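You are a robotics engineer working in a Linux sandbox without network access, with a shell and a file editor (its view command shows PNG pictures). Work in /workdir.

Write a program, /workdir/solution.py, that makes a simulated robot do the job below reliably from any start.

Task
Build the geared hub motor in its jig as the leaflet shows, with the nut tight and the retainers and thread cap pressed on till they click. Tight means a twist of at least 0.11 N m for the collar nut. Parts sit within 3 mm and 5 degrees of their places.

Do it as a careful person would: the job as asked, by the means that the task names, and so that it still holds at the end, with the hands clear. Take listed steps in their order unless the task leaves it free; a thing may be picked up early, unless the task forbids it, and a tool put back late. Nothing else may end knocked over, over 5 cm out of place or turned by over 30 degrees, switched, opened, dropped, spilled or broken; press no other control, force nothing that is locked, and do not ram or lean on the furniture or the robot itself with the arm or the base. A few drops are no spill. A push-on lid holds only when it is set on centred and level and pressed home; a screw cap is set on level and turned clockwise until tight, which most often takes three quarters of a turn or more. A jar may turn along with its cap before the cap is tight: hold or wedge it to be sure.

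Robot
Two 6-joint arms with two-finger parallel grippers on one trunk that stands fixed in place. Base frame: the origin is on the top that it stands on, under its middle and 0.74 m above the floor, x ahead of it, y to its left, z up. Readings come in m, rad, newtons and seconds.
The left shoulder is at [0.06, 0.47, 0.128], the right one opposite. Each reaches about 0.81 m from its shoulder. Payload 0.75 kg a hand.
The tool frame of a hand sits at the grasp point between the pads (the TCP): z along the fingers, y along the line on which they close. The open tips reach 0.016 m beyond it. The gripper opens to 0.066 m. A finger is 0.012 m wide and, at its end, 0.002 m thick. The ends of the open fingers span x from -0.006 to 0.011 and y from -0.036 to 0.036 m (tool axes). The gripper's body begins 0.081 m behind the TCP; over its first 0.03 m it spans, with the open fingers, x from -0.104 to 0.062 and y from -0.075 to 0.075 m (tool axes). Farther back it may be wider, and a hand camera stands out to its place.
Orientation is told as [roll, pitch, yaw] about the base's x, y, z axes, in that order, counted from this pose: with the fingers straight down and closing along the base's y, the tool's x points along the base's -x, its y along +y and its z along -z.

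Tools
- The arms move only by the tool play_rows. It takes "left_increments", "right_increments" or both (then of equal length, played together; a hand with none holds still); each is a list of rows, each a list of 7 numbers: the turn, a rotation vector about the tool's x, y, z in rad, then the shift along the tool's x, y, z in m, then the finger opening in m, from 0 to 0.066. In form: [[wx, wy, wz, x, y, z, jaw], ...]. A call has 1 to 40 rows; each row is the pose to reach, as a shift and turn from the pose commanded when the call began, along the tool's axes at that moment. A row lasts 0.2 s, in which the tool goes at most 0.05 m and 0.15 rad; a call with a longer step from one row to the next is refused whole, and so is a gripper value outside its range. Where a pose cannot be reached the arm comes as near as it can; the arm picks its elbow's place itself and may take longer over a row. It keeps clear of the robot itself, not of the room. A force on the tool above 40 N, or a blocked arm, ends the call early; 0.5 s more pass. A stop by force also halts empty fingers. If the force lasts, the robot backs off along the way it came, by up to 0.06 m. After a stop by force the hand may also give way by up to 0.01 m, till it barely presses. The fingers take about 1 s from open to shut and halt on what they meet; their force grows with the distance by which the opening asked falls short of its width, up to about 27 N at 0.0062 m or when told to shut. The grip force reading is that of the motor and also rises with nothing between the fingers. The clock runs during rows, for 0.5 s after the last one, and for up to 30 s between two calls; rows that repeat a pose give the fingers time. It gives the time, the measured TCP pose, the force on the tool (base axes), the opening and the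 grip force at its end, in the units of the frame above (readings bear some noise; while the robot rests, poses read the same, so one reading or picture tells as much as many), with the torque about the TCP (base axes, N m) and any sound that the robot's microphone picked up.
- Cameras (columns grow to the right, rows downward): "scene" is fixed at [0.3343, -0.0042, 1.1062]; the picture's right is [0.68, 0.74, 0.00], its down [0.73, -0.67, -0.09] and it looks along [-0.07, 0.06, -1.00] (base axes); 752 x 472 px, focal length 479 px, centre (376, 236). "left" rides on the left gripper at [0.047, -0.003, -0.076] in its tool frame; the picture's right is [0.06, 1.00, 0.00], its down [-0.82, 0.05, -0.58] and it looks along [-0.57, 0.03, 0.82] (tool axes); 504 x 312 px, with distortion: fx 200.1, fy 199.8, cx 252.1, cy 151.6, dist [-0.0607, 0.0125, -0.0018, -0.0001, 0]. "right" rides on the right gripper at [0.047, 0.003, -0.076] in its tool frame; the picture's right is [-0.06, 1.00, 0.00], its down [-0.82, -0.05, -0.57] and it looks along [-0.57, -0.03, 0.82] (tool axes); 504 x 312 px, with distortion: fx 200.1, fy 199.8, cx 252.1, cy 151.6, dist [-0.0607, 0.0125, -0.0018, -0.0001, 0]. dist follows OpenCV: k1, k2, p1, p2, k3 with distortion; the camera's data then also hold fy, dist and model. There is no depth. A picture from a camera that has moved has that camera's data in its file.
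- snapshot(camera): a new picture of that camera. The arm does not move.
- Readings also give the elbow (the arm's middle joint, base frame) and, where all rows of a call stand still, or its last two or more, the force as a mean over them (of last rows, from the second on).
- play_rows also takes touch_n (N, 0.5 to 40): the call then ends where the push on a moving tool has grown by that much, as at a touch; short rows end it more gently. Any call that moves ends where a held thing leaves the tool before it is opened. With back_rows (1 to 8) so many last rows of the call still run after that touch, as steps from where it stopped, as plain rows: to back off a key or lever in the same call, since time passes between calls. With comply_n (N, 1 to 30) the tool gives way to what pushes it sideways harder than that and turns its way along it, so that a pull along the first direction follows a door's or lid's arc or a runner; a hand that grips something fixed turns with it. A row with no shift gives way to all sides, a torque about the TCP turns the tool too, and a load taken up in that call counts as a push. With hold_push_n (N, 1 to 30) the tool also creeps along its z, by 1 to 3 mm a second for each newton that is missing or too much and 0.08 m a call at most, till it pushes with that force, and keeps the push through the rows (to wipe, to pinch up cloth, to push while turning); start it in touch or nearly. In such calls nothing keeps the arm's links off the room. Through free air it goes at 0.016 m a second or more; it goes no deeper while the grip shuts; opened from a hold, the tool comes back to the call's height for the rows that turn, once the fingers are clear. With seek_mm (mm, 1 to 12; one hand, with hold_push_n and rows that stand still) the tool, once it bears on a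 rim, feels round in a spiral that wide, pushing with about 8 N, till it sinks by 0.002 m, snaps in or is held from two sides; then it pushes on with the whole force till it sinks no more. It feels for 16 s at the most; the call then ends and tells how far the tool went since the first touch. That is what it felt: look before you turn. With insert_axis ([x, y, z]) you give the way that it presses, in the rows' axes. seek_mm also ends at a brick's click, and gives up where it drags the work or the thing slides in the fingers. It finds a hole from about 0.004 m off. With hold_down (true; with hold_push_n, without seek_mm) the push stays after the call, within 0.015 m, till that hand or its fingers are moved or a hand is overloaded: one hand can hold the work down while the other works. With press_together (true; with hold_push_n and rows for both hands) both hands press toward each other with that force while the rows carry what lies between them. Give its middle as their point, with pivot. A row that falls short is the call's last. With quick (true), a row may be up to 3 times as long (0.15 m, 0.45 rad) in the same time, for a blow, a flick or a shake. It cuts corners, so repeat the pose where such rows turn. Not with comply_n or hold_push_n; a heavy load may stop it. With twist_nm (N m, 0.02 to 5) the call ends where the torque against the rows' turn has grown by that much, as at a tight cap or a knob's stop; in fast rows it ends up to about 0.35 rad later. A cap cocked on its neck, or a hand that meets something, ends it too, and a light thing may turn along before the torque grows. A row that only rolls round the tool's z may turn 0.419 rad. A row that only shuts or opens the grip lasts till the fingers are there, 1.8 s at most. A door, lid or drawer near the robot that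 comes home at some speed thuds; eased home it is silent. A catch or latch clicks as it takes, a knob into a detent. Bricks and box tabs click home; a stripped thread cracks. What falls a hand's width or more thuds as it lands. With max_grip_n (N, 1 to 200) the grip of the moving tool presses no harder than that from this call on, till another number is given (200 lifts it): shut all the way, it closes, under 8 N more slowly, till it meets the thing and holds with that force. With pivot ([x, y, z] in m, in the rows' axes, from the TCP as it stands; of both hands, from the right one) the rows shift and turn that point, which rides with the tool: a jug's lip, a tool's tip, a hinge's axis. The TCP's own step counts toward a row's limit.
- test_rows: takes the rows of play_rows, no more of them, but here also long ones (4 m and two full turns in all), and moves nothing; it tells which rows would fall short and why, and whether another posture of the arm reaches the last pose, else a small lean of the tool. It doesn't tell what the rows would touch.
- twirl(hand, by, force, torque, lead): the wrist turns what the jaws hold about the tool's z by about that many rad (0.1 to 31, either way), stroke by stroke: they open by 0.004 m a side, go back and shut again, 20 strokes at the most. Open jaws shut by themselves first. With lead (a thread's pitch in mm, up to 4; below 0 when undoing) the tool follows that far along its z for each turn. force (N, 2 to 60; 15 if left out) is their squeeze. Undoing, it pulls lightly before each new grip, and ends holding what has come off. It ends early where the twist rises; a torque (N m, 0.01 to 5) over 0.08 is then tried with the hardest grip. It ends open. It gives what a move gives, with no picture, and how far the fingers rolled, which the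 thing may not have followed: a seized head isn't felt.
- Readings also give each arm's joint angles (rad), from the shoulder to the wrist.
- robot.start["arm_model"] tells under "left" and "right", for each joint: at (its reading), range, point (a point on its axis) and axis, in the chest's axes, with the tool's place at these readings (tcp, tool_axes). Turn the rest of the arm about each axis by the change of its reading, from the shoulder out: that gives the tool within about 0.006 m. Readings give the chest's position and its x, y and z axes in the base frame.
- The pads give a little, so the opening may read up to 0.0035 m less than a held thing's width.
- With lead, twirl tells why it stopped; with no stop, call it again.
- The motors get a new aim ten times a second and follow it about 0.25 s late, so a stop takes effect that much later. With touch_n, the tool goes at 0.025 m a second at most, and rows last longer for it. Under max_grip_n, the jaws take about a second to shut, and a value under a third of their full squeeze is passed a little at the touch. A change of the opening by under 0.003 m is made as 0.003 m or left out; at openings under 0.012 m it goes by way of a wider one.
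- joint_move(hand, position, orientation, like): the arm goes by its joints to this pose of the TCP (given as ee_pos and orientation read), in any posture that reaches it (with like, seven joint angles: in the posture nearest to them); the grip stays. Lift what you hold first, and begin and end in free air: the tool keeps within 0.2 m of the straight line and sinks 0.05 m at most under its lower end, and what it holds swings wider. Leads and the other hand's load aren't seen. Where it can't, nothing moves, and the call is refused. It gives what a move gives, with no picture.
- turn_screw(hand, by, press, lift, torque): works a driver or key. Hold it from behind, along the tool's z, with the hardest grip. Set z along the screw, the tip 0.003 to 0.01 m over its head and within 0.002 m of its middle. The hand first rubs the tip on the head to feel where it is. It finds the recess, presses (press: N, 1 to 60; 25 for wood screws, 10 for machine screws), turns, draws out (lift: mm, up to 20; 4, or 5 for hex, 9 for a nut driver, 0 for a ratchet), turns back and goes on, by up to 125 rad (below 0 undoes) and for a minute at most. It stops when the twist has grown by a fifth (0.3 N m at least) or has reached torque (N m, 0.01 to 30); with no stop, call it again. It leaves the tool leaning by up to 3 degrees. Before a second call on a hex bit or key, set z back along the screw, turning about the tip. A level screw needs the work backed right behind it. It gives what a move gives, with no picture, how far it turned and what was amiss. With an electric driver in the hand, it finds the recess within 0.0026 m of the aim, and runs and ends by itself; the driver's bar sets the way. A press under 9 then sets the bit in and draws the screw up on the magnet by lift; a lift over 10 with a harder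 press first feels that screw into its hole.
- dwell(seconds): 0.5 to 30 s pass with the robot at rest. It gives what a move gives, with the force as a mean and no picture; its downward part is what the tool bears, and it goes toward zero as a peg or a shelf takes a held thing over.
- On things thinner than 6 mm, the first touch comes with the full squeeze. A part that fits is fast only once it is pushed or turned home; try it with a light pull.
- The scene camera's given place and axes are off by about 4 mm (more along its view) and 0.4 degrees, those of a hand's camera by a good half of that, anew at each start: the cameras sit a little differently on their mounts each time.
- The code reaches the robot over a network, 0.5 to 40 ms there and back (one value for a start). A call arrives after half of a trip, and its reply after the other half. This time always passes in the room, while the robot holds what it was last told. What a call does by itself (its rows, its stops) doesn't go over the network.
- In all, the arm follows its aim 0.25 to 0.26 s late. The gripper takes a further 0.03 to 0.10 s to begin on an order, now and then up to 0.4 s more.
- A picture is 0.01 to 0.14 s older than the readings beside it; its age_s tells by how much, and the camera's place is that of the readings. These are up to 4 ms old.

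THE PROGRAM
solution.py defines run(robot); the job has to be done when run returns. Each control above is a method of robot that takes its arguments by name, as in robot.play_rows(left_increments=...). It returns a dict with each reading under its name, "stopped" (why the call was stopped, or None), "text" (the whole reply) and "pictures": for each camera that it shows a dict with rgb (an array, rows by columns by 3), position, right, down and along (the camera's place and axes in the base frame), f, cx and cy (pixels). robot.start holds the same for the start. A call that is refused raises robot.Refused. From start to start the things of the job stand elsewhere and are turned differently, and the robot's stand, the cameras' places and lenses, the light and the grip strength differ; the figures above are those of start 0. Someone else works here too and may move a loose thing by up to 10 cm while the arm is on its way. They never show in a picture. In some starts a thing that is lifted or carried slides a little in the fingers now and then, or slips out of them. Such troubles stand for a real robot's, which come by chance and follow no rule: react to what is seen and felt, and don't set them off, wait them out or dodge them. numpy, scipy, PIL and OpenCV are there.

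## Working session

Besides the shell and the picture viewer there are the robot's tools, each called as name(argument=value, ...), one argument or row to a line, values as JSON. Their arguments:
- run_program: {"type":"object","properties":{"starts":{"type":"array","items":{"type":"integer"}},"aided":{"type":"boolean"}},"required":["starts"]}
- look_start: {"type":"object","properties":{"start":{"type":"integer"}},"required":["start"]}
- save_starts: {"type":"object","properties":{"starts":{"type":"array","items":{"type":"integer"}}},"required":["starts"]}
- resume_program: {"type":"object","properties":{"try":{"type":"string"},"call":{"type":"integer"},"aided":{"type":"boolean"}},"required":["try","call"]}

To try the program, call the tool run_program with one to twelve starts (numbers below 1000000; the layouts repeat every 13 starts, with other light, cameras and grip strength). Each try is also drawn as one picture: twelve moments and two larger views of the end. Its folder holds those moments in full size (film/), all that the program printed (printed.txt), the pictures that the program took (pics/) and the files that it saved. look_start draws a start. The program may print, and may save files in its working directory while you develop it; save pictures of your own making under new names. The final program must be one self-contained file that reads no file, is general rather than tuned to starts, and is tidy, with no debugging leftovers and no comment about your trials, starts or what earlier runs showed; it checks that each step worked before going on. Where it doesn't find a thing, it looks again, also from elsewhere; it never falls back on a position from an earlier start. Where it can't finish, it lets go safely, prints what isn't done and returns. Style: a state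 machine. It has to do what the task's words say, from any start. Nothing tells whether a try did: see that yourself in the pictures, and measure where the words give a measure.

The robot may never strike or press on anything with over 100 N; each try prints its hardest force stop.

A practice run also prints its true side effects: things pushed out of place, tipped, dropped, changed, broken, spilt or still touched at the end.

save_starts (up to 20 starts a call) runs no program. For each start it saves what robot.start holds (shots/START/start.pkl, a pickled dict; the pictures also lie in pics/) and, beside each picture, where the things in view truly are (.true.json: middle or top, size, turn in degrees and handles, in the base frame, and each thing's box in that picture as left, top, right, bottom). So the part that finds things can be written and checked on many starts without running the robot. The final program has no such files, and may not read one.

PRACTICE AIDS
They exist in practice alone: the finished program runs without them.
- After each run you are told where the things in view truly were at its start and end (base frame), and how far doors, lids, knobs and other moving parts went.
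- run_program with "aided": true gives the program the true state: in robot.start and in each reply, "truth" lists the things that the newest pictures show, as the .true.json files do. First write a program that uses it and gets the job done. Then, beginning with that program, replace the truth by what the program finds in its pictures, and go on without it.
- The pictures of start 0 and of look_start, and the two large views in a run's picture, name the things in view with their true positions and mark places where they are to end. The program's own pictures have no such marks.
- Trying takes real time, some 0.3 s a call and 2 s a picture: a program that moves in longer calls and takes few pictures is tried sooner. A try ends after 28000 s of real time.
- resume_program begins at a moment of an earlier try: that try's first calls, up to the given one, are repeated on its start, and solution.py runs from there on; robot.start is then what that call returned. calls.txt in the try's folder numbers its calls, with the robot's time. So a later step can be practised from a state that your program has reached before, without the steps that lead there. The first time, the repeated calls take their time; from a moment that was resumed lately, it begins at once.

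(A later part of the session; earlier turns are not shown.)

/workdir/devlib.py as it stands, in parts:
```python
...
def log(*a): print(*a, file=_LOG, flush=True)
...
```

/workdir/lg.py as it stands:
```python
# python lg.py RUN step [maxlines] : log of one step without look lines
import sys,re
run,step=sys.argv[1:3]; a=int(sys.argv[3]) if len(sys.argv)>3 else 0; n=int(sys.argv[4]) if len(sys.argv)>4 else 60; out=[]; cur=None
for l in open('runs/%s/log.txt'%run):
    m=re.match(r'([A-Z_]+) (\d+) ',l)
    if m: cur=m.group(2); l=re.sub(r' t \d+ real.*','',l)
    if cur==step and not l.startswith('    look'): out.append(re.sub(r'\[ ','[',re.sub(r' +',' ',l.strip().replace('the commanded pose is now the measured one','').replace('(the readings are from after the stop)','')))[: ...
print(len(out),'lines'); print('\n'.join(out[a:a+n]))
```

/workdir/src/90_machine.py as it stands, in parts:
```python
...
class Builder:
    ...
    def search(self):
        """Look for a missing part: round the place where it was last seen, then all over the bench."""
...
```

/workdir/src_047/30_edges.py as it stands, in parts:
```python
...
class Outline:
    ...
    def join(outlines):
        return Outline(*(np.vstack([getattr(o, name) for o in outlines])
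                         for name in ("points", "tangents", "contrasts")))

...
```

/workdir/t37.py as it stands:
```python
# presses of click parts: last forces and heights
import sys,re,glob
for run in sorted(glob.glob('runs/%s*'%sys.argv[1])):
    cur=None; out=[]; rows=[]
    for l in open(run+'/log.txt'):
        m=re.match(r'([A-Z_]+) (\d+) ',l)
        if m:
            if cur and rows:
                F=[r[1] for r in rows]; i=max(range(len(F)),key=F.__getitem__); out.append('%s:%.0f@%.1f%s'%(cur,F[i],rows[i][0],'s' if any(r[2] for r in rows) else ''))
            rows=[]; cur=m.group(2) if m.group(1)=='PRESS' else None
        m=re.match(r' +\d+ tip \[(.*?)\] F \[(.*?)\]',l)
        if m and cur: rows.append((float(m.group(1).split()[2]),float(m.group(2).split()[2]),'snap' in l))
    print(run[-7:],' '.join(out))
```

run_program(
  starts=[23,24,25,26,27,28,29,30,31,32],
  aided=true,
)

```text
start 23: the program ran to its end; ended at 2366 s after 1474 calls; force stops 0; side effects: none; picture: runs/048_start23/film.png
truly, at the start (base frame, m): drive cover middle [0.282, -0.17, 0.009], turned 96.0 degrees; sealed bearing middle [0.182, -0.129, 0.005], turned 70.0 degrees; long axle middle [0.065, -0.285, 0.101], turned 90.0 degrees; planet carrier middle [0.276, -0.32, 0.019], turned 74.0 degrees; planet gear middle [0.159, -0.194, 0.006], turned 92.0 degrees; planet gear middle [0.128, -0.34, 0.006], turned 113.0 degrees; planet gear middle [0.184, -0.417, 0.006], turned 71.0 degrees; rotor bell middle [0.065, -0.2, 0.034], turned 90.0 degrees; small stator middle [0.322, 0.11, 0.019], turned 75.0 degrees; hub shell middle [0.101, 0.179, 0.046], turned 93.0 degrees; top cover middle [0.31, 0.277, 0.008], turned 82.0 degrees; sealed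 bearing middle [0.232, 0.108, 0.005], turned 61.0 degrees; dust seal middle [0.098, 0.322, 0.005], turned 97.0 degrees; brass spacer middle [0.216, 0.249, 0.007], turned 85.0 degrees; thick washer middle [0.2, 0.375, 0.016], turned 90.0 degrees; gear retainer middle [0.341, -0.041, 0.005], turned 79.0 degrees
truly, at the end (base frame, m): drive cover middle [0.17, -0.01, 0.049], turned 126.0 degrees; long axle middle [0.17, -0.01, 0.105], turned 90.0 degrees; hub shell middle [0.169, -0.01, 0.091], turned 99.0 degrees; top cover middle [0.17, -0.009, 0.141], turned 37.0 degrees; dust seal middle [0.17, -0.01, 0.154], turned 22.0 degrees; thick washer middle [0.17, -0.009, 0.174], turned 136.0 degrees; collar nut middle [-0.002, 0.359, 0.007], turned 114.0 degrees; thread cap middle [0.367, 0.394, 0.007], turned 111.0 degrees
Stopped: no arm can take the washer to its seat. Not fitted: washer, nut, cap.
calls 1474 real 4424 cpu 441 mem 427 4carr:NOWAY 4ASTRAY 4detour 9pres:SLIPx3 9pres 10insex6 10set_ 10insex4 15ASTRAY 15detour 15gras:s_did_not_get_the_seal 15detour 15reac 15searx2 15pres 15ASTRAY 15detour 15set_ 15pres 16ASTRAY 16detour 17ASTRAY 17detour 17ASTRAY 17detour 17checx2 17searx2 17choo:the_washer_to_its_seatx8

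start 24: the program ran to its end; ended at 2137 s after 1343 calls; force stops 0; side effects: none; picture: runs/048_start24/film.png
truly, at the start (base frame, m): drive cover middle [0.304, -0.229, 0.009], turned 88.0 degrees; sealed bearing middle [0.263, -0.128, 0.005], turned 97.0 degrees; long axle middle [0.065, -0.285, 0.101], turned 90.0 degrees; planet carrier middle [0.324, -0.366, 0.019], turned 93.0 degrees; planet gear middle [0.153, -0.211, 0.006], turned 107.0 degrees; planet gear middle [0.196, -0.306, 0.006], turned 83.0 degrees; planet gear middle [0.208, -0.383, 0.006], turned 99.0 degrees; rotor bell middle [0.065, -0.2, 0.034], turned 90.0 degrees; small stator middle [0.321, 0.133, 0.019], turned 110.0 degrees; hub shell middle [0.017, 0.135, 0.046], turned 83.0 degrees; top cover middle [0.322, 0.29, 0.008], turned 90.0 degrees; sealed bearing middle [0.194, 0.154, 0.005], turned 105.0 degrees; dust seal middle [0.142, 0.325, 0.005], turned 65.0 degrees; brass spacer middle [0.049, 0.315, 0.007], turned 96.0 degrees; thick washer middle [0.2, 0.375, 0.016], turned 90.0 degrees; gear retainer middle [0.181, -0.122, 0.005], turned 86.0 degrees
truly, at the end (base frame, m): hub shell middle [0.17, -0.009, 0.091], turned 109.0 degrees; top cover middle [0.17, -0.008, 0.141], turned 44.0 degrees; dust seal middle [0.17, -0.008, 0.154], turned 108.0 degrees; thick washer middle [0.17, -0.008, 0.174], turned -33.0 degrees; collar nut middle [0.17, -0.008, 0.183], turned 132.0 degrees; thread cap middle [0.17, -0.008, 0.197], turned 40.0 degrees
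The hub motor is built.
calls 1343 real 4652 cpu 223 mem 407 6insex5 8pres:SLIPx2 8pres 9inse 9pres:SLIP 9pres 10insex5 15ASTRAY 15detour 15set_ 16ASTRAY 16detour 16set_ 16inse 17inse

start 25: the program ran to its end; ended at 1858 s after 1122 calls; force stops 1, the hardest at 40 N; side effects: none; picture: runs/048_start25/film.png
truly, at the start (base frame, m): drive cover middle [0.278, -0.113, 0.009], turned 88.0 degrees; sealed bearing middle [0.15, -0.07, 0.005], turned 82.0 degrees; long axle middle [0.065, -0.235, 0.101], turned 90.0 degrees; planet carrier middle [0.306, -0.262, 0.019], turned 68.0 degrees; planet gear middle [0.171, -0.147, 0.006], turned 73.0 degrees; planet gear middle [0.184, -0.208, 0.006], turned 79.0 degrees; planet gear middle [0.186, -0.336, 0.006], turned 118.0 degrees; rotor bell middle [0.065, -0.15, 0.034], turned 90.0 degrees; small stator middle [0.334, 0.201, 0.019], turned 99.0 degrees; hub shell middle [0.023, 0.149, 0.046], turned 66.0 degrees; top cover middle [0.286, 0.32, 0.008], turned 91.0 degrees; sealed bearing middle [0.207, 0.186, 0.005], turned 66.0 degrees; dust seal middle [0.152, 0.375, 0.005], turned 90.0 degrees; brass spacer middle [0.087, 0.331, 0.007], turned 54.0 degrees; thick washer middle [0.2, 0.425, 0.016], turned 90.0 degrees; gear retainer middle [0.195, -0.084, 0.005], turned 78.0 degrees
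truly, at the end (base frame, m): drive cover middle [0.17, 0.04, 0.049], turned 103.0 degrees; hub shell middle [0.17, 0.04, 0.091], turned 59.0 degrees; top cover middle [0.17, 0.041, 0.141], turned 45.0 degrees; dust seal middle [0.17, 0.04, 0.154], turned 117.0 degrees; brass spacer middle [0.17, 0.04, 0.165], turned 111.0 degrees; thick washer middle [0.169, 0.041, 0.174], turned 87.0 degrees; collar nut middle [0.17, 0.041, 0.183], turned 27.0 degrees; thread cap middle [0.17, 0.041, 0.197], turned 4.0 degrees
The hub motor is built.
calls 1122 real 4045 cpu 192 mem 385 5insex3 9inse 13inse 14pres:FORCE 18reac

start 26: the program ran to its end; ended at 1574 s after 946 calls; force stops 0; side effects: none; picture: runs/048_start26/film.png
truly, at the start (base frame, m): drive cover middle [0.31, -0.119, 0.009], turned 90.0 degrees; sealed bearing middle [0.157, -0.111, 0.005], turned 121.0 degrees; long axle middle [0.065, -0.235, 0.101], turned 90.0 degrees; planet carrier middle [0.295, -0.278, 0.019], turned 61.0 degrees; planet gear middle [0.158, -0.186, 0.006], turned 77.0 degrees; planet gear middle [0.198, -0.254, 0.006], turned 71.0 degrees; planet gear middle [0.1, -0.345, 0.006], turned 58.0 degrees; rotor bell middle [0.065, -0.15, 0.034], turned 90.0 degrees; small stator middle [0.3, 0.19, 0.019], turned 85.0 degrees; hub shell middle [0.013, 0.153, 0.046], turned 70.0 degrees; top cover middle [0.309, 0.307, 0.008], turned 93.0 degrees; sealed bearing middle [0.178, 0.17, 0.005], turned 122.0 degrees; dust seal middle [0.206, 0.344, 0.005], turned 107.0 degrees; brass spacer middle [0.209, 0.233, 0.007], turned 60.0 degrees; thick washer middle [0.2, 0.425, 0.016], turned 90.0 degrees; gear retainer middle [0.272, 0.124, 0.005], turned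 80.0 degrees
truly, at the end (base frame, m): sealed bearing middle [0.17, 0.04, 0.144], turned 106.0 degrees; long axle middle [0.17, 0.04, 0.105], turned 91.0 degrees; hub shell middle [0.17, 0.039, 0.091], turned 80.0 degrees; top cover middle [0.17, 0.04, 0.141], turned 46.0 degrees; dust seal middle [0.188, 0.358, 0.005], turned 112.0 degrees; brass spacer middle [0.209, 0.233, 0.007], turned 60.0 degrees; thick washer middle [0.2, 0.425, 0.016], turned 90.0 degrees; collar nut middle [0.137, 0.363, 0.007], turned 84.0 degrees; thread cap middle [0.233, 0.479, 0.007], turned 112.0 degrees
Stopped: the seal cannot be fitted as it is held. Not fitted: seal, spacer, washer, nut, cap.
calls 946 real 2581 cpu 200 mem 386 15ASTRAY 15detour 15ASTRAY 15detour 15set_ 15ASTRAY 15detour 15set_ 15ASTRAY 15detour 15set_ 15ASTRAY 15detour 15set_x2

start 27: the program ran to its end; ended at 421 s after 228 calls; force stops 0; side effects: none; picture: runs/048_start27/film.png
truly, at the start (base frame, m): drive cover middle [0.277, -0.145, 0.009], turned 92.0 degrees; sealed bearing middle [0.056, -0.065, 0.005], turned 90.0 degrees; long axle middle [0.065, -0.235, 0.101], turned 90.0 degrees; planet carrier middle [0.315, -0.28, 0.019], turned 111.0 degrees; planet gear middle [0.159, -0.161, 0.006], turned 62.0 degrees; planet gear middle [0.172, -0.23, 0.006], turned 60.0 degrees; planet gear middle [0.125, -0.311, 0.006], turned 98.0 degrees; rotor bell middle [0.065, -0.15, 0.034], turned 90.0 degrees; small stator middle [0.32, 0.188, 0.019], turned 105.0 degrees; hub shell middle [0.035, 0.194, 0.046], turned 72.0 degrees; top cover middle [0.303, 0.323, 0.008], turned 88.0 degrees; sealed bearing middle [0.169, 0.23, 0.005], turned 123.0 degrees; dust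 seal middle [0.168, 0.371, 0.005], turned 100.0 degrees; brass spacer middle [0.108, 0.358, 0.007], turned 97.0 degrees; thick washer middle [0.2, 0.425, 0.016], turned 90.0 degrees; gear retainer middle [0.361, 0.022, 0.005], turned 87.0 degrees
truly, at the end (base frame, m): drive cover middle [0.17, 0.04, 0.049], turned 109.0 degrees; sealed bearing middle [0.17, 0.04, 0.057], turned 109.0 degrees; long axle middle [0.065, -0.235, 0.101], turned 90.0 degrees; planet carrier middle [0.315, -0.28, 0.019], turned 111.0 degrees; planet gear middle [0.159, -0.161, 0.006], turned 62.0 degrees; planet gear middle [0.172, -0.23, 0.006], turned 60.0 degrees; planet gear middle [0.125, -0.311, 0.006], turned 98.0 degrees; rotor bell middle [0.065, -0.15, 0.034], turned 90.0 degrees; small stator middle [0.32, 0.188, 0.019], turned 105.0 degrees; hub shell middle [0.035, 0.194, 0.046], turned 72.0 degrees; top cover middle [0.303, 0.323, 0.008], turned 88.0 degrees; sealed bearing middle [0.169, 0.23, 0.005], turned 123.0 degrees; dust seal middle [0.168, 0.371, 0.005], turned 100.0 degrees; brass spacer middle [0.108, 0.358, 0.007], turned 97.0 degrees; thick washer middle [0.2, 0.425, 0.016], turned 90.0 degrees; gear retainer middle [0.361, 0.022, 0.005], turned 87.0 degrees
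Stopped: the fingers did not get the bearing. Not fitted: bearing, axle, carrier, gear, gear, gear, retainer, retainer, retainer, bell, stator, shell, top cover, bearing, seal, spacer, washer, nut, cap.
calls 228 real 677 cpu 110 mem 329 ring 1detour 1gras:id_not_get_the_bearing 1detour 1gras:id_not_get_the_bearing 1detour 1gras:id_not_get_the_bearing 1detour 1gras:id_not_get_the_bearing 1detour 1gras:id_not_get_the_bearing 1detour 1gras:id_not_get_the_bearing 1detour 1gras:id_not_get_the_bearing 1detour 1gras:id_not_get_the_bearing

start 28: the program ran to its end; ended at 1993 s after 1223 calls; force stops 0; side effects: none; picture: runs/048_start28/film.png
truly, at the start (base frame, m): drive cover middle [0.313, -0.159, 0.009], turned 92.0 degrees; sealed bearing middle [0.052, -0.112, 0.005], turned 92.0 degrees; long axle middle [0.065, -0.285, 0.101], turned 90.0 degrees; planet carrier middle [0.306, -0.351, 0.019], turned 68.0 degrees; planet gear middle [0.155, -0.133, 0.006], turned 78.0 degrees; planet gear middle [0.195, -0.232, 0.006], turned 115.0 degrees; rotor bell middle [0.065, -0.2, 0.034], turned 90.0 degrees; small stator middle [0.336, 0.155, 0.019], turned 105.0 degrees; hub shell middle [0.018, 0.166, 0.046], turned 110.0 degrees; top cover middle [0.293, 0.292, 0.008], turned 92.0 degrees; sealed bearing middle [0.235, 0.128, 0.005], turned 56.0 degrees; dust seal middle [0.173, 0.242, 0.005], turned 102.0 degrees; brass spacer middle [-0.016, 0.288, 0.007], turned 105.0 degrees; thick washer middle [0.2, 0.375, 0.016], turned 90.0 degrees; gear retainer middle [0.345, -0.019, 0.005], turned 102.0 degrees; gear retainer middle [0.306, -0.066, 0.005], turned 112.0 degrees
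truly, at the end (base frame, m): hub shell middle [0.17, -0.01, 0.091], turned 136.0 degrees; top cover middle [0.17, -0.009, 0.141], turned 61.0 degrees; dust seal middle [0.17, -0.009, 0.154], turned 71.0 degrees; thick washer middle [0.17, -0.01, 0.174], turned 134.0 degrees; collar nut middle [0.17, -0.01, 0.183], turned 179.0 degrees; thread cap middle [0.17, -0.01, 0.197], turned -45.0 degrees
The hub motor is built.
calls 1223 real 4049 cpu 211 mem 392 5inse 6reac 6sear 7pres:SLIPx2 7pres 8pres:SLIP 8pres 11ASTRAY 11detour 14ASTRAY 14detour 18reac 19gras:SHORTx2 19reac

start 29: the program ran to its end; ended at 1966 s after 1111 calls; force stops 0; side effects: none; picture: runs/048_start29/film.png
truly, at the start (base frame, m): drive cover middle [0.299, -0.14, 0.009], turned 96.0 degrees; sealed bearing middle [0.156, -0.081, 0.005], turned 109.0 degrees; long axle middle [0.065, -0.235, 0.101], turned 90.0 degrees; planet carrier middle [0.324, -0.304, 0.019], turned 101.0 degrees; planet gear middle [0.154, -0.163, 0.006], turned 94.0 degrees; planet gear middle [0.146, -0.247, 0.006], turned 104.0 degrees; planet gear middle [0.068, -0.314, 0.006], turned 81.0 degrees; rotor bell middle [0.065, -0.15, 0.034], turned 90.0 degrees; small stator middle [0.317, 0.183, 0.019], turned 77.0 degrees; hub shell middle [0.022, 0.229, 0.046], turned 85.0 degrees; top cover middle [0.312, 0.321, 0.008], turned 98.0 degrees; sealed bearing middle [0.144, 0.219, 0.005], turned 106.0 degrees; dust seal middle [0.146, 0.283, 0.005], turned 85.0 degrees; brass spacer middle [0.125, 0.337, 0.007], turned 74.0 degrees; thick washer middle [0.2, 0.425, 0.016], turned 90.0 degrees; gear retainer middle [0.362, 0.026, 0.005], turned 108.0 degrees
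truly, at the end (base frame, m): long axle middle [0.17, 0.04, 0.105], turned 89.0 degrees; hub shell middle [0.169, 0.039, 0.091], turned 94.0 degrees; top cover middle [0.17, 0.039, 0.141], turned 52.0 degrees; dust seal middle [0.17, 0.039, 0.154], turned 69.0 degrees; brass spacer middle [0.17, 0.04, 0.165], turned 117.0 degrees; thick washer middle [0.17, 0.04, 0.174], turned 89.0 degrees; collar nut middle [0.195, 0.141, 0.011], turned -144.0 degrees; thread cap middle [0.272, 0.451, 0.007], turned 80.0 degrees
Stopped: the nut was not where it should be. Not fitted: nut, cap.
calls 1111 real 2912 cpu 230 mem 400 8pres:SLIPx4 8pres 9pres:SLIPx4 9pres 13inse 14gras:SLIP 15inse 18carr:SLIP 18reco 18searx6

start 30: the program ran to its end; ended at 1835 s after 1138 calls; force stops 0; side effects: none; picture: runs/048_start30/film.png
truly, at the start (base frame, m): drive cover middle [0.329, -0.217, 0.009], turned 87.0 degrees; sealed bearing middle [0.236, -0.151, 0.005], turned 96.0 degrees; long axle middle [0.115, -0.285, 0.101], turned 90.0 degrees; planet carrier middle [0.343, -0.372, 0.019], turned 64.0 degrees; planet gear middle [0.22, -0.225, 0.006], turned 122.0 degrees; planet gear middle [0.228, -0.288, 0.006], turned 83.0 degrees; planet gear middle [0.169, -0.387, 0.006], turned 82.0 degrees; rotor bell middle [0.115, -0.2, 0.034], turned 90.0 degrees; small stator middle [0.352, 0.104, 0.019], turned 89.0 degrees; hub shell middle [0.061, 0.16, 0.046], turned 95.0 degrees; top cover middle [0.35, 0.282, 0.008], turned 102.0 degrees; sealed bearing middle [0.269, 0.111, 0.005], turned 87.0 degrees; dust seal middle [0.105, 0.3, 0.005], turned 92.0 degrees; brass spacer middle [0.204, 0.165, 0.007], turned 83.0 degrees; thick washer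 middle [0.25, 0.375, 0.016], turned 90.0 degrees; gear retainer middle [0.332, -0.093, 0.005], turned 76.0 degrees
truly, at the end (base frame, m): drive cover middle [0.22, -0.01, 0.049], turned 131.0 degrees; hub shell middle [0.22, -0.009, 0.091], turned 130.0 degrees; top cover middle [0.22, -0.008, 0.141], turned 55.0 degrees; dust seal middle [0.22, -0.008, 0.154], turned -163.0 degrees; brass spacer middle [0.22, -0.009, 0.165], turned 37.0 degrees; thick washer middle [0.22, -0.009, 0.174], turned 31.0 degrees; collar nut middle [0.22, -0.008, 0.183], turned 32.0 degrees; thread cap middle [0.22, -0.008, 0.197], turned 164.0 degrees
The hub motor is built.
calls 1138 real 4010 cpu 191 mem 392 0reac 0sear 8inse 13gras:SLIP 14carr:g_has_left_the_fingers 14reco 14sear 14pres 15pres 18reac

start 31: the program ran to its end; ended at 1458 s after 903 calls; force stops 0; side effects: none; picture: runs/048_start31/film.png
truly, at the start (base frame, m): drive cover middle [0.311, -0.124, 0.009], turned 79.0 degrees; sealed bearing middle [0.159, -0.073, 0.005], turned 90.0 degrees; long axle middle [0.065, -0.235, 0.101], turned 90.0 degrees; planet carrier middle [0.342, -0.267, 0.019], turned 90.0 degrees; planet gear middle [0.183, -0.152, 0.006], turned 57.0 degrees; planet gear middle [0.18, -0.221, 0.006], turned 120.0 degrees; planet gear middle [0.229, -0.299, 0.006], turned 70.0 degrees; rotor bell middle [0.065, -0.15, 0.034], turned 90.0 degrees; small stator middle [0.317, 0.181, 0.019], turned 103.0 degrees; hub shell middle [0.047, 0.225, 0.046], turned 108.0 degrees; top cover middle [0.296, 0.323, 0.008], turned 83.0 degrees; sealed bearing middle [0.187, 0.223, 0.005], turned 108.0 degrees; dust seal middle [0.171, 0.368, 0.005], turned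 86.0 degrees; brass spacer middle [0.179, 0.281, 0.007], turned 95.0 degrees; thick washer middle [0.2, 0.425, 0.016], turned 90.0 degrees; gear retainer middle [0.219, -0.1, 0.005], turned 93.0 degrees
truly, at the end (base frame, m): drive cover middle [0.17, 0.04, 0.049], turned 93.0 degrees; long axle middle [0.17, 0.04, 0.105], turned 97.0 degrees; hub shell middle [0.17, 0.04, 0.091], turned 98.0 degrees; top cover middle [0.17, 0.04, 0.141], turned 39.0 degrees; dust seal middle [0.17, 0.04, 0.154], turned 131.0 degrees; brass spacer middle [0.17, 0.04, 0.165], turned 79.0 degrees; thick washer middle [0.17, 0.041, 0.174], turned 89.0 degrees; collar nut middle [0.053, 0.349, 0.007], turned 68.0 degrees; thread cap middle [0.341, 0.415, 0.007], turned 109.0 degrees
Stopped: the left arm fell short. Not fitted: nut, cap.
calls 903 real 2545 cpu 183 mem 380 9inse 15inse 18gras:SHORT 18reac 18gras:SHORTx9 18reacx2 18gras:SHORT

start 32: the program ran to its end; ended at 2150 s after 1342 calls; force stops 0; side effects: none; picture: runs/048_start32/film.png
truly, at the start (base frame, m): drive cover middle [0.288, -0.176, 0.009], turned 98.0 degrees; sealed bearing middle [0.155, -0.162, 0.005], turned 82.0 degrees; long axle middle [0.065, -0.285, 0.101], turned 90.0 degrees; planet carrier middle [0.302, -0.304, 0.019], turned 87.0 degrees; planet gear middle [0.18, -0.222, 0.006], turned 87.0 degrees; planet gear middle [0.215, -0.283, 0.006], turned 80.0 degrees; planet gear middle [0.249, -0.391, 0.006], turned 109.0 degrees; rotor bell middle [0.065, -0.2, 0.034], turned 90.0 degrees; small stator middle [0.322, 0.105, 0.019], turned 84.0 degrees; hub shell middle [0.006, 0.179, 0.046], turned 71.0 degrees; top cover middle [0.278, 0.259, 0.008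], turned 93.0 degrees; sealed bearing middle [0.19, 0.134, 0.005], turned 63.0 degrees; dust seal middle [0.181, 0.232, 0.005], turned 108.0 degrees; brass spacer middle [0.041, 0.308, 0.007], turned 81.0 degrees; thick washer middle [0.2, 0.375, 0.016], turned 90.0 degrees; gear retainer middle [0.305, -0.056, 0.005], turned 86.0 degrees
truly, at the end (base frame, m): drive cover middle [0.17, -0.01, 0.049], turned 129.0 degrees; hub shell middle [0.17, -0.009, 0.091], turned 90.0 degrees; top cover middle [0.17, -0.009, 0.141], turned 63.0 degrees; dust seal middle [0.17, -0.009, 0.154], turned 81.0 degrees; brass spacer middle [0.17, -0.009, 0.165], turned 172.0 degrees; thick washer middle [0.17, -0.009, 0.174], turned -178.0 degrees; collar nut middle [0.17, -0.009, 0.183], turned -164.0 degrees; thread cap middle [0.17, -0.009, 0.197], turned 38.0 degrees
The hub motor is built.
calls 1342 real 4552 cpu 221 mem 407 7pres:SLIP 7presx2 15ASTRAY 15detour 15ASTRAY 15detour 15ASTRAY 15detour 15ASTRAY 15detour 15set_ 15pres
```

```bash
cd /workdir; python lg.py 048_start29 8 0 200 | sed -n '/^PRESS/,$p' | grep -v "^fit" | head -22 | cut -c1-130; python t37.py 048 | cut -c1-220; python lg.py 048_start27 1 0 46 | grep -v "^[0-9]* tip" | cut -c1-130
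```

```text
PRESS 8 retainer call 383
384 tip [24.9 -13.1 131.6] F [0. 2.6 0.5] T 0.01 w 10.6
385 tip [42.3 23.2 134.1] F [-0.6 -0.1 -0.7] T -0.01 w 3.6
SETBACK the left arm was stopped: stopped in row 4 (left hand): the held thing left the tool; 
RECOVER 8 retainer call 385
386 tip [41.9 22.4 176.3] F [-0.1 -1. -1.3] T -0.01 w 3.6
CHECK 8 retainer call 386
PRESS 8 retainer call 390
391 tip [15.5 -16.8 134.6] F [-0.1 2.9 -0.5] T 0.03 w 11.3
392 tip [-19.6 9.3 135.9] F [-0.4 0.4 -0.4] T 0.00 w 4.3
SETBACK the left arm was stopped: stopped in row 4 (left hand): the held thing left the tool; 
RECOVER 8 retainer call 392
393 tip [-19.2 10.4 167.4] F [0.5 -0.2 -2.2] T -0.03 w 4.3
CHECK 8 retainer call 393
PRESS 8 retainer call 397
398 tip [24.7 -12.7 130.4] F [-1.4 2.3 0.6] T 0.02 w 10.6
399 tip [41.7 23.7 132.2] F [-0.7 0.2 0.1] T 0.02 w 3.1
SETBACK the left arm was stopped: stopped in row 4 (left hand): the held thing left the tool; 
RECOVER 8 retainer call 399
400 tip [41.6 24.6 162.7] F [-1.1 -0.9 -1.2] T -0.01 w 3.1
CHECK 8 retainer call 400
PRESS 8 retainer call 404
start23 1:18@60.0 7:12@95.3s 8:14@95.6s 9:-0@131.3 9:-0@134.7 9:-0@131.4 9:20@95.4s 14:19@149.0 15:27@205.6 15:33@203.8 15:15@204.1
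start24 1:17@62.0 7:16@95.7s 8:-0@131.9 8:-0@134.7 8:20@96.1s 9:0@128.0 9:22@96.5s 14:21@183.2 15:34@158.3 19:15@204.1s
start25 1:20@62.3 7:17@95.2s 8:21@95.2s 9:22@95.6s 14:32@199.8 14:22@156.1 15:32@158.1 19:13@203.4s
start26 1:14@60.7 7:23@94.4s 8:22@94.9s 9:19@95.7s 14:20@154.2
start27 
start28 1:20@63.1 7:1@133.2 7:0@136.1 7:14@96.4s 8:-1@131.1 8:22@96.4s 9:18@95.9s 14:20@185.2 15:35@158.4 19:21@203.8s
start29 1:20@60.0 7:18@95.2s 8:0@131.6 8:-0@135.9 8:1@130.4 8:0@130.7 8:18@96.3s 9:1@132.9 9:-0@135.1 9:0@130.0 9:0@130.1 9:18@96.7s 14:23@149.1 15:14@158.1
start30 1:17@60.3 7:19@95.0s 8:17@95.3s 9:11@96.5s 14:27@200.4 14:20@178.7 15:28@199.3 15:17@157.7 19:32@203.9s
start31 1:19@59.5 7:12@96.1s 8:18@95.3s 9:12@96.7s 14:23@156.9 15:23@203.3
start32 1:18@60.8 7:0@130.2 7:33@95.0 7:21@95.0s 8:17@95.3s 9:14@96.0s 14:16@187.0 15:32@202.8 15:34@157.9 19:10@203.7s
194 lines
CHOOSE 1 bearing call 89
plan left to drive cover m2.8 at [56. -64. 0.] lean -10 twist 0 -> 1
REACH 1 bearing call 89
fit bearing s1.00 n144 at [56.5 -63.9 0. ] d [0.4 0. 0. ] [0. 0. 0.] tilt 0.0 ERR [-0.1 0. 0. ] tilt 0
GRASP 1 bearing call 93
fit bearing s0.60 n131 at [56.6 -64.1 0. ] d [0.1 -0.2 0. ] [0. 0. 0.] tilt 0.0 ERR [-0.1 -1.1 -2. ] tilt 0
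CARRY 1 bearing call 98
fit bearing s0.78 n132 at [56.8 -65.8 45.2] d [0.2 -0.2 0.7] [-1.8 -0.2 0. ] tilt 2.5 ERR [0.1 -0.7 -1.8] tilt 1
fit bearing s0.82 n131 at [56.8 -65.1 46.4] d [0.2 0.6 1.9] [1.3 -0.3 0. ] tilt 0.6 ERR [0.1 -0.2 -0.6] tilt 1
ALIGN 1 bearing call 101
fit bearing s0.69 n132 at [170.7 39.8 66.1] d [0. 0. 0.4] [-0.1 -0.1 0. ] tilt 0.2 ERR [0.9 -0.2 -0.9] tilt 2
fit bearing s0.70 n132 at [170.4 40.3 67. ] d [-0.2 0.6 1.4] [2.6 0.9 -0. ] tilt 3.0 ERR [0.8 0.1 0. ] tilt 2
103 part [-0.8 -1.4 61.5] tilt 0.2 F [1.6 -5.4 0.4] T -0.01 w 30.7
104 part [-1.4 -0.2 60.6] tilt 0.2 F [1.4 -4.9 -0.9] T 0.01 w 30.7
105 part [-0.3 0.3 60.2] tilt 0.3 F [0.5 -5.2 -1.2] T 0.01 w 30.7
INSERT 1 bearing call 105
106 part [-0. 2.1 56. ] tilt 0.4 F [0.9 -2.3 3.6] T 0.01 w 30.7
107 part [0.6 2.1 54.3] tilt 0.1 F [1.5 -6.8 9.9] T 0.00 w 30.7
RELEASE 1 bearing call 107
CHECK 1 bearing call 110
fit bearing s0.55 n288 at [169.6 41.8 51.6] d [-0. 0.4 1.6] [3.6 2. 0. ] tilt 4.1 ERR [0. -0.4 -0.4] tilt 9
fit bearing s0.81 n288 at [169.4 42.7 52. ] d [-0.2 0.9 0.3] [5.4 0.7 0. ] tilt 9.4 ERR [-0.1 -0. -0.1] tilt 9
ASTRAY
CHOOSE 1 bearing call 114
plan left to bench m3.0 at [169. 43. 52.] lean -10 twist -14 -> 0
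REACH 1 bearing call 114
fit bearing s0.93 n144 at [169.4 42.7 51.7] d [0.1 -0. -0.3] [0.4 0.1 -0. ] tilt 9.7 ERR [-0. -0.1 -0.4] tilt 9
GRASP 1 bearing call 117
SETBACK the fingers did not get the bearing
RECOVER 1 bearing call 124
```

```bash
cd /workdir && cat > t41.py <<'E'
# python t41.py RUN step : one line per insertion/press with the check that follows
import sys,re,glob
for run in sorted(glob.glob('runs/%s*/log.txt'%sys.argv[1])):
    cur=None; out=[]; st=None; ins=[]; held=''; fits=[]
    L=open(run).read().splitlines()+['END 99 x']
    for l in L:
        m=re.match(r'([A-Z_]+) (\d+) ',l)
        if m:
            if cur==sys.argv[2]:
                if st=='ALIGN' and fits: held=fits[0]
                if st=='INSERT' and ins: out.append('\n  held %s ins %s'%(held,ins[-1]))
                if st=='PRESS' and ins: out.append('P'+ins[-1])
                if st=='CHECK' and fits: out.append('-> '+(fits[-1] if float(fits[-1][1:5])>float(fits[-2][1:5])+.08 else fits[-2]))
            st,cur=m.groups(); ins=[]; fits=[]; continue
        m=re.search(r'plan (\w)\w+ to (\w+).*lean (\S+) twist \S+ -> (\S+)',l)
        if m and cur==sys.argv[2] and m.group(2)!='bench': out.append('<%s %s tw%s>'%(m.group(1),m.group(3),m.group(4)))
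        m=re.search(r'\d+ (part|tip) \[(.*?)\].* F \[(.*?)\]',l)
        if m and (st!='PRESS' or float(m.group(3).split()[2])>12): ins.append('(%s F%.0f)'%(','.join(m.group(2).split()),float(m.group(3).split()[2])))
        m=re.search(r'fit ([a-z ]+?) (s\S+) .* at \[(.*?)\].*tilt (\S+) (ERR \[(.*)\] tilt (\d+))?',l+' ')
        if m and m.group(1) not in('axle','carrier') or m and sys.argv[2] in '23': fits.append('%s z%s t%s/%s'%(m.group(2),m.group(3).split()[2],m.group(4),m.group(7)))
    print(run[14:16],' '.join(out))
E
python t41.py 048 15
```

```text
23 <l -20 tw93> 
  held s0.82 z213.9 t3/None ins (2.6,-0.6,195.5 F6) -> s0.67 z193. t34/None <l -0 tw3> 
  held s0.94 z212.4 t3/None ins (1.4,0.8,192.7 F2) -> s0.43 z192.5 t41/None P(-1.4,2.5,205.6 F27) -> s0.46 z192.4 t38/None P(-1.3,1.4,203.8 F33) -> s0.97 z193.7 t13/None 
  held s0.87 z20.2 t2/None ins (-0.4,1.6,7.4 F1) <l -0 tw3> 
  held s0.92 z212. t5/None ins (0.8,-0.3,191.7 F11) -> s0.96 z194.5 t1/None P(0.1,0.9,158. F14) -> s0.96 z148.5 t0/None
24 <l -20 tw93> 
  held s0.91 z214.3 t0/None ins (3.1,0.4,196.1 F7) -> s0.97 z194.2 t13/None 
  held s0.99 z16.7 t1/None ins (-0.7,1.7,8. F2) <l -20 tw-102> 
  held s0.83 z214.2 t0/None ins (1.4,1.1,195.6 F6) -> s0.89 z195.7 t1/None P(-0.5,1.1,158.3 F34) -> s0.99 z148.6 t0/None
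25 <l -30 tw76> 
  held s0.86 z211.4 t3/None ins (1.4,0.5,194.6 F5) -> s0.98 z195.7 t1/None P(0.,0.3,158.1 F32) -> s0.98 z148.7 t0/None
26 <l -0 tw1> 
  held s1.00 z215.9 t4/None ins (1.6,-0.1,194.9 F5) -> s0.95 z195.4 t7/None 
  held s0.93 z11.4 t0/None ins (-3.2,3.4,-0.4 F2) <l -0 tw1> 
  held s0.96 z214.1 t3/None ins (1.8,1.,195.1 F3) -> s0.98 z194.9 t11/None 
  held s0.98 z14.1 t1/None ins (-2.9,2.1,2.1 F2) <l -0 tw1> 
  held s0.94 z215. t4/None ins (2.6,0.1,194.9 F2) -> s0.81 z194.8 t19/None 
  held s0.94 z18.5 t1/None ins (-0.6,0.3,8.5 F1) <l -10 tw1> 
  held s0.94 z213.3 t1/None ins (1.6,-0.2,195.8 F5) -> s0.95 z194.2 t17/None 
  held s1.00 z14.4 t3/None ins (-1.5,1.,3. F2) <l -10 tw1> 
  held s0.68 z214.7 t1/None ins (1.8,-0.,193.6 F4) -> s0.96 z195.2 t12/None 
  held s0.94 z14.1 t3/None ins (-1.6,1.3,2.9 F1) <l -10 tw1> 
  held s0.95 z14.3 t2/None ins (-2.,1.4,2.9 F2)
27 
28 <l -0 tw2> 
  held s0.94 z209.4 t4/None ins (0.3,-1.,193.6 F5) -> s0.98 z195.4 t4/None P(-1.3,0.7,158.4 F35) -> s0.94 z148.5 t0/None
29 <l -0 tw-0> 
  held s0.99 z215.7 t4/None ins (1.3,0.9,207.7 F-3) 
  held s0.96 z207.4 t5/None ins (0.6,0.3,193.6 F8) -> s0.98 z195.4 t4/None P(0.3,-0.6,158.1 F14) -> s0.98 z148.4 t0/None
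30 <l -10 tw117> 
  held s0.88 z212.3 t2/None ins (2.3,0.6,193.9 F6) -> s0.99 z195. t1/None P(0.4,-1.9,199.3 F28) -> s0.99 z189.8 t7/None P(-0.4,2.1,157.7 F17) -> s0.97 z148.5 t0/None
31 <l -30 tw75> 
  held s0.84 z211.9 t1/None ins (0.2,-0.7,207.5 F-1) 
  held s0.82 z207.4 t1/None ins (1.8,0.1,194.7 F5) -> s1.00 z195.1 t1/None P(0.,0.1,157.9 F21) -> s0.95 z148.6 t1/None
32 <l -0 tw2> 
  held s0.96 z211.4 t5/None ins (2.3,1.4,194.8 F3) -> s0.95 z194.6 t15/None 
  held s0.84 z12.2 t6/None ins (-0.2,0.6,-0.6 F2) <l -0 tw2> 
  held s0.96 z212.3 t4/None ins (-0.,0.1,191.5 F4) -> s0.99 z193.5 t5/None 
  held s1.00 z12.8 t0/None ins (-1.5,2.2,0.2 F0) <l -0 tw2> 
  held s0.96 z208.8 t4/None ins (2.2,-0.2,193.6 F1) -> s0.97 z195.1 t5/None 
  held s1.00 z13.4 t0/None ins (-1.7,2.6,-1.1 F4) <l -0 tw2> 
  held s0.96 z211.8 t4/None ins (1.5,-1.,193.9 F5) -> s0.88 z195.6 t7/None P(-0.6,1.6,202.8 F31) -> s0.88 z193. t20/None 
  held s0.81 z14.2 t2/None ins (-0.7,0.8,3.3 F1) <l -0 tw2> 
  held s0.94 z211.3 t4/None ins (-0.8,-0.6,192.5 F5) -> s0.95 z194.4 t3/None P(0.1,1.5,157.9 F34) -> s0.99 z148.6 t0/None
```

```bash
cd /workdir && python t41.py 048 14;  python t41.py 048 1 | tr -d '\n' | sed 's/ \([0-9][0-9] <\)/\n\1/g' | cut -c1-200
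```

```text
23 <l -0 tw3> 
  held s0.79 z211.4 t0/None ins (2.1,0.3,191. F11) -> s0.93 z191.4 t1/None P(-0.4,1.1,149. F19) -> s0.97 z139. t0/None
24 <r -0 tw-1> 
  held s0.88 z208.8 t1/None ins (-2.4,0.5,191.2 F16) -> s0.93 z191.5 t2/None P(-1.,-1.3,149.7 F21) -> s0.96 z140.1 t0/None
25 <r -20 tw-124> 
  held s0.87 z211.5 t0/None ins (-3.7,0.2,191.3 F10) -> s0.92 z191.5 t1/None P(0.8,1.9,199.8 F32) -> s0.92 z189.4 t5/None P(-1.,0.6,156.1 F22) -> s0.96 z139. t0/None
26 <l 10 tw1> 
  held s0.93 z208.7 t1/None ins (1.,0.5,191. F12) -> s0.93 z191. t0/None P(0.1,-0.2,149. F20) -> s0.96 z139.3 t0/None
27 
28 <l 10 tw2> 
  held s0.87 z208.8 t1/None ins (3.7,0.3,191.1 F13) -> s0.91 z191.9 t10/None 
  held s0.89 z12.2 t1/None ins (-0.5,1.6,0.1 F6) <l 10 tw2> 
  held s0.93 z209.6 t0/None ins (1.7,0.3,190.6 F11) -> s0.90 z190.8 t1/None P(-1.4,2.9,149.7 F18) -> s0.99 z139.5 t0/None
29 <r -20 tw118> <r -20 tw118> 
  held s0.92 z208.1 t1/None ins (-2.4,0.9,192.5 F14) -> s0.94 z192.5 t2/None P(-0.2,0.3,149.1 F23) -> s0.99 z139. t0/None
30 <l -10 tw-123> <l -10 tw-123> 
  held s0.84 z209.3 t1/None ins (1.9,0.8,191.6 F14) -> s0.95 z191.6 t2/None P(0.4,-1.5,200.4 F27) -> s0.95 z190.4 t8/None P(-0.6,1.9,148.9 F19) -> s0.94 z139.2 t0/None
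31 <r -20 tw-123> 
  held s0.88 z210.5 t0/None ins (-2.6,-0.3,191.5 F15) -> s0.94 z191.6 t1/None P(-0.2,0.4,148.8 F21) -> s0.96 z138.9 t0/None
32 <l -0 tw2> 
  held s0.89 z211.8 t1/None ins (2.,0.3,190.6 F10) -> s0.97 z190.8 t2/None P(-0.9,2.1,149.1 F14) -> s0.96 z139.5 t0/None
23 <r -0 tw-1>   held s0.72 z70.1 t0/None ins (0.1,0.1,55. F14) -> s0.81 z55.1 t1/None P(0.1,-0.1,60. F18) -> s0.95 z49.9 t0/None24 <l -0 tw3>   held s0.75 z69.7 t1/None ins (0.4,-0.2,55.3 F14) -> s0.
```

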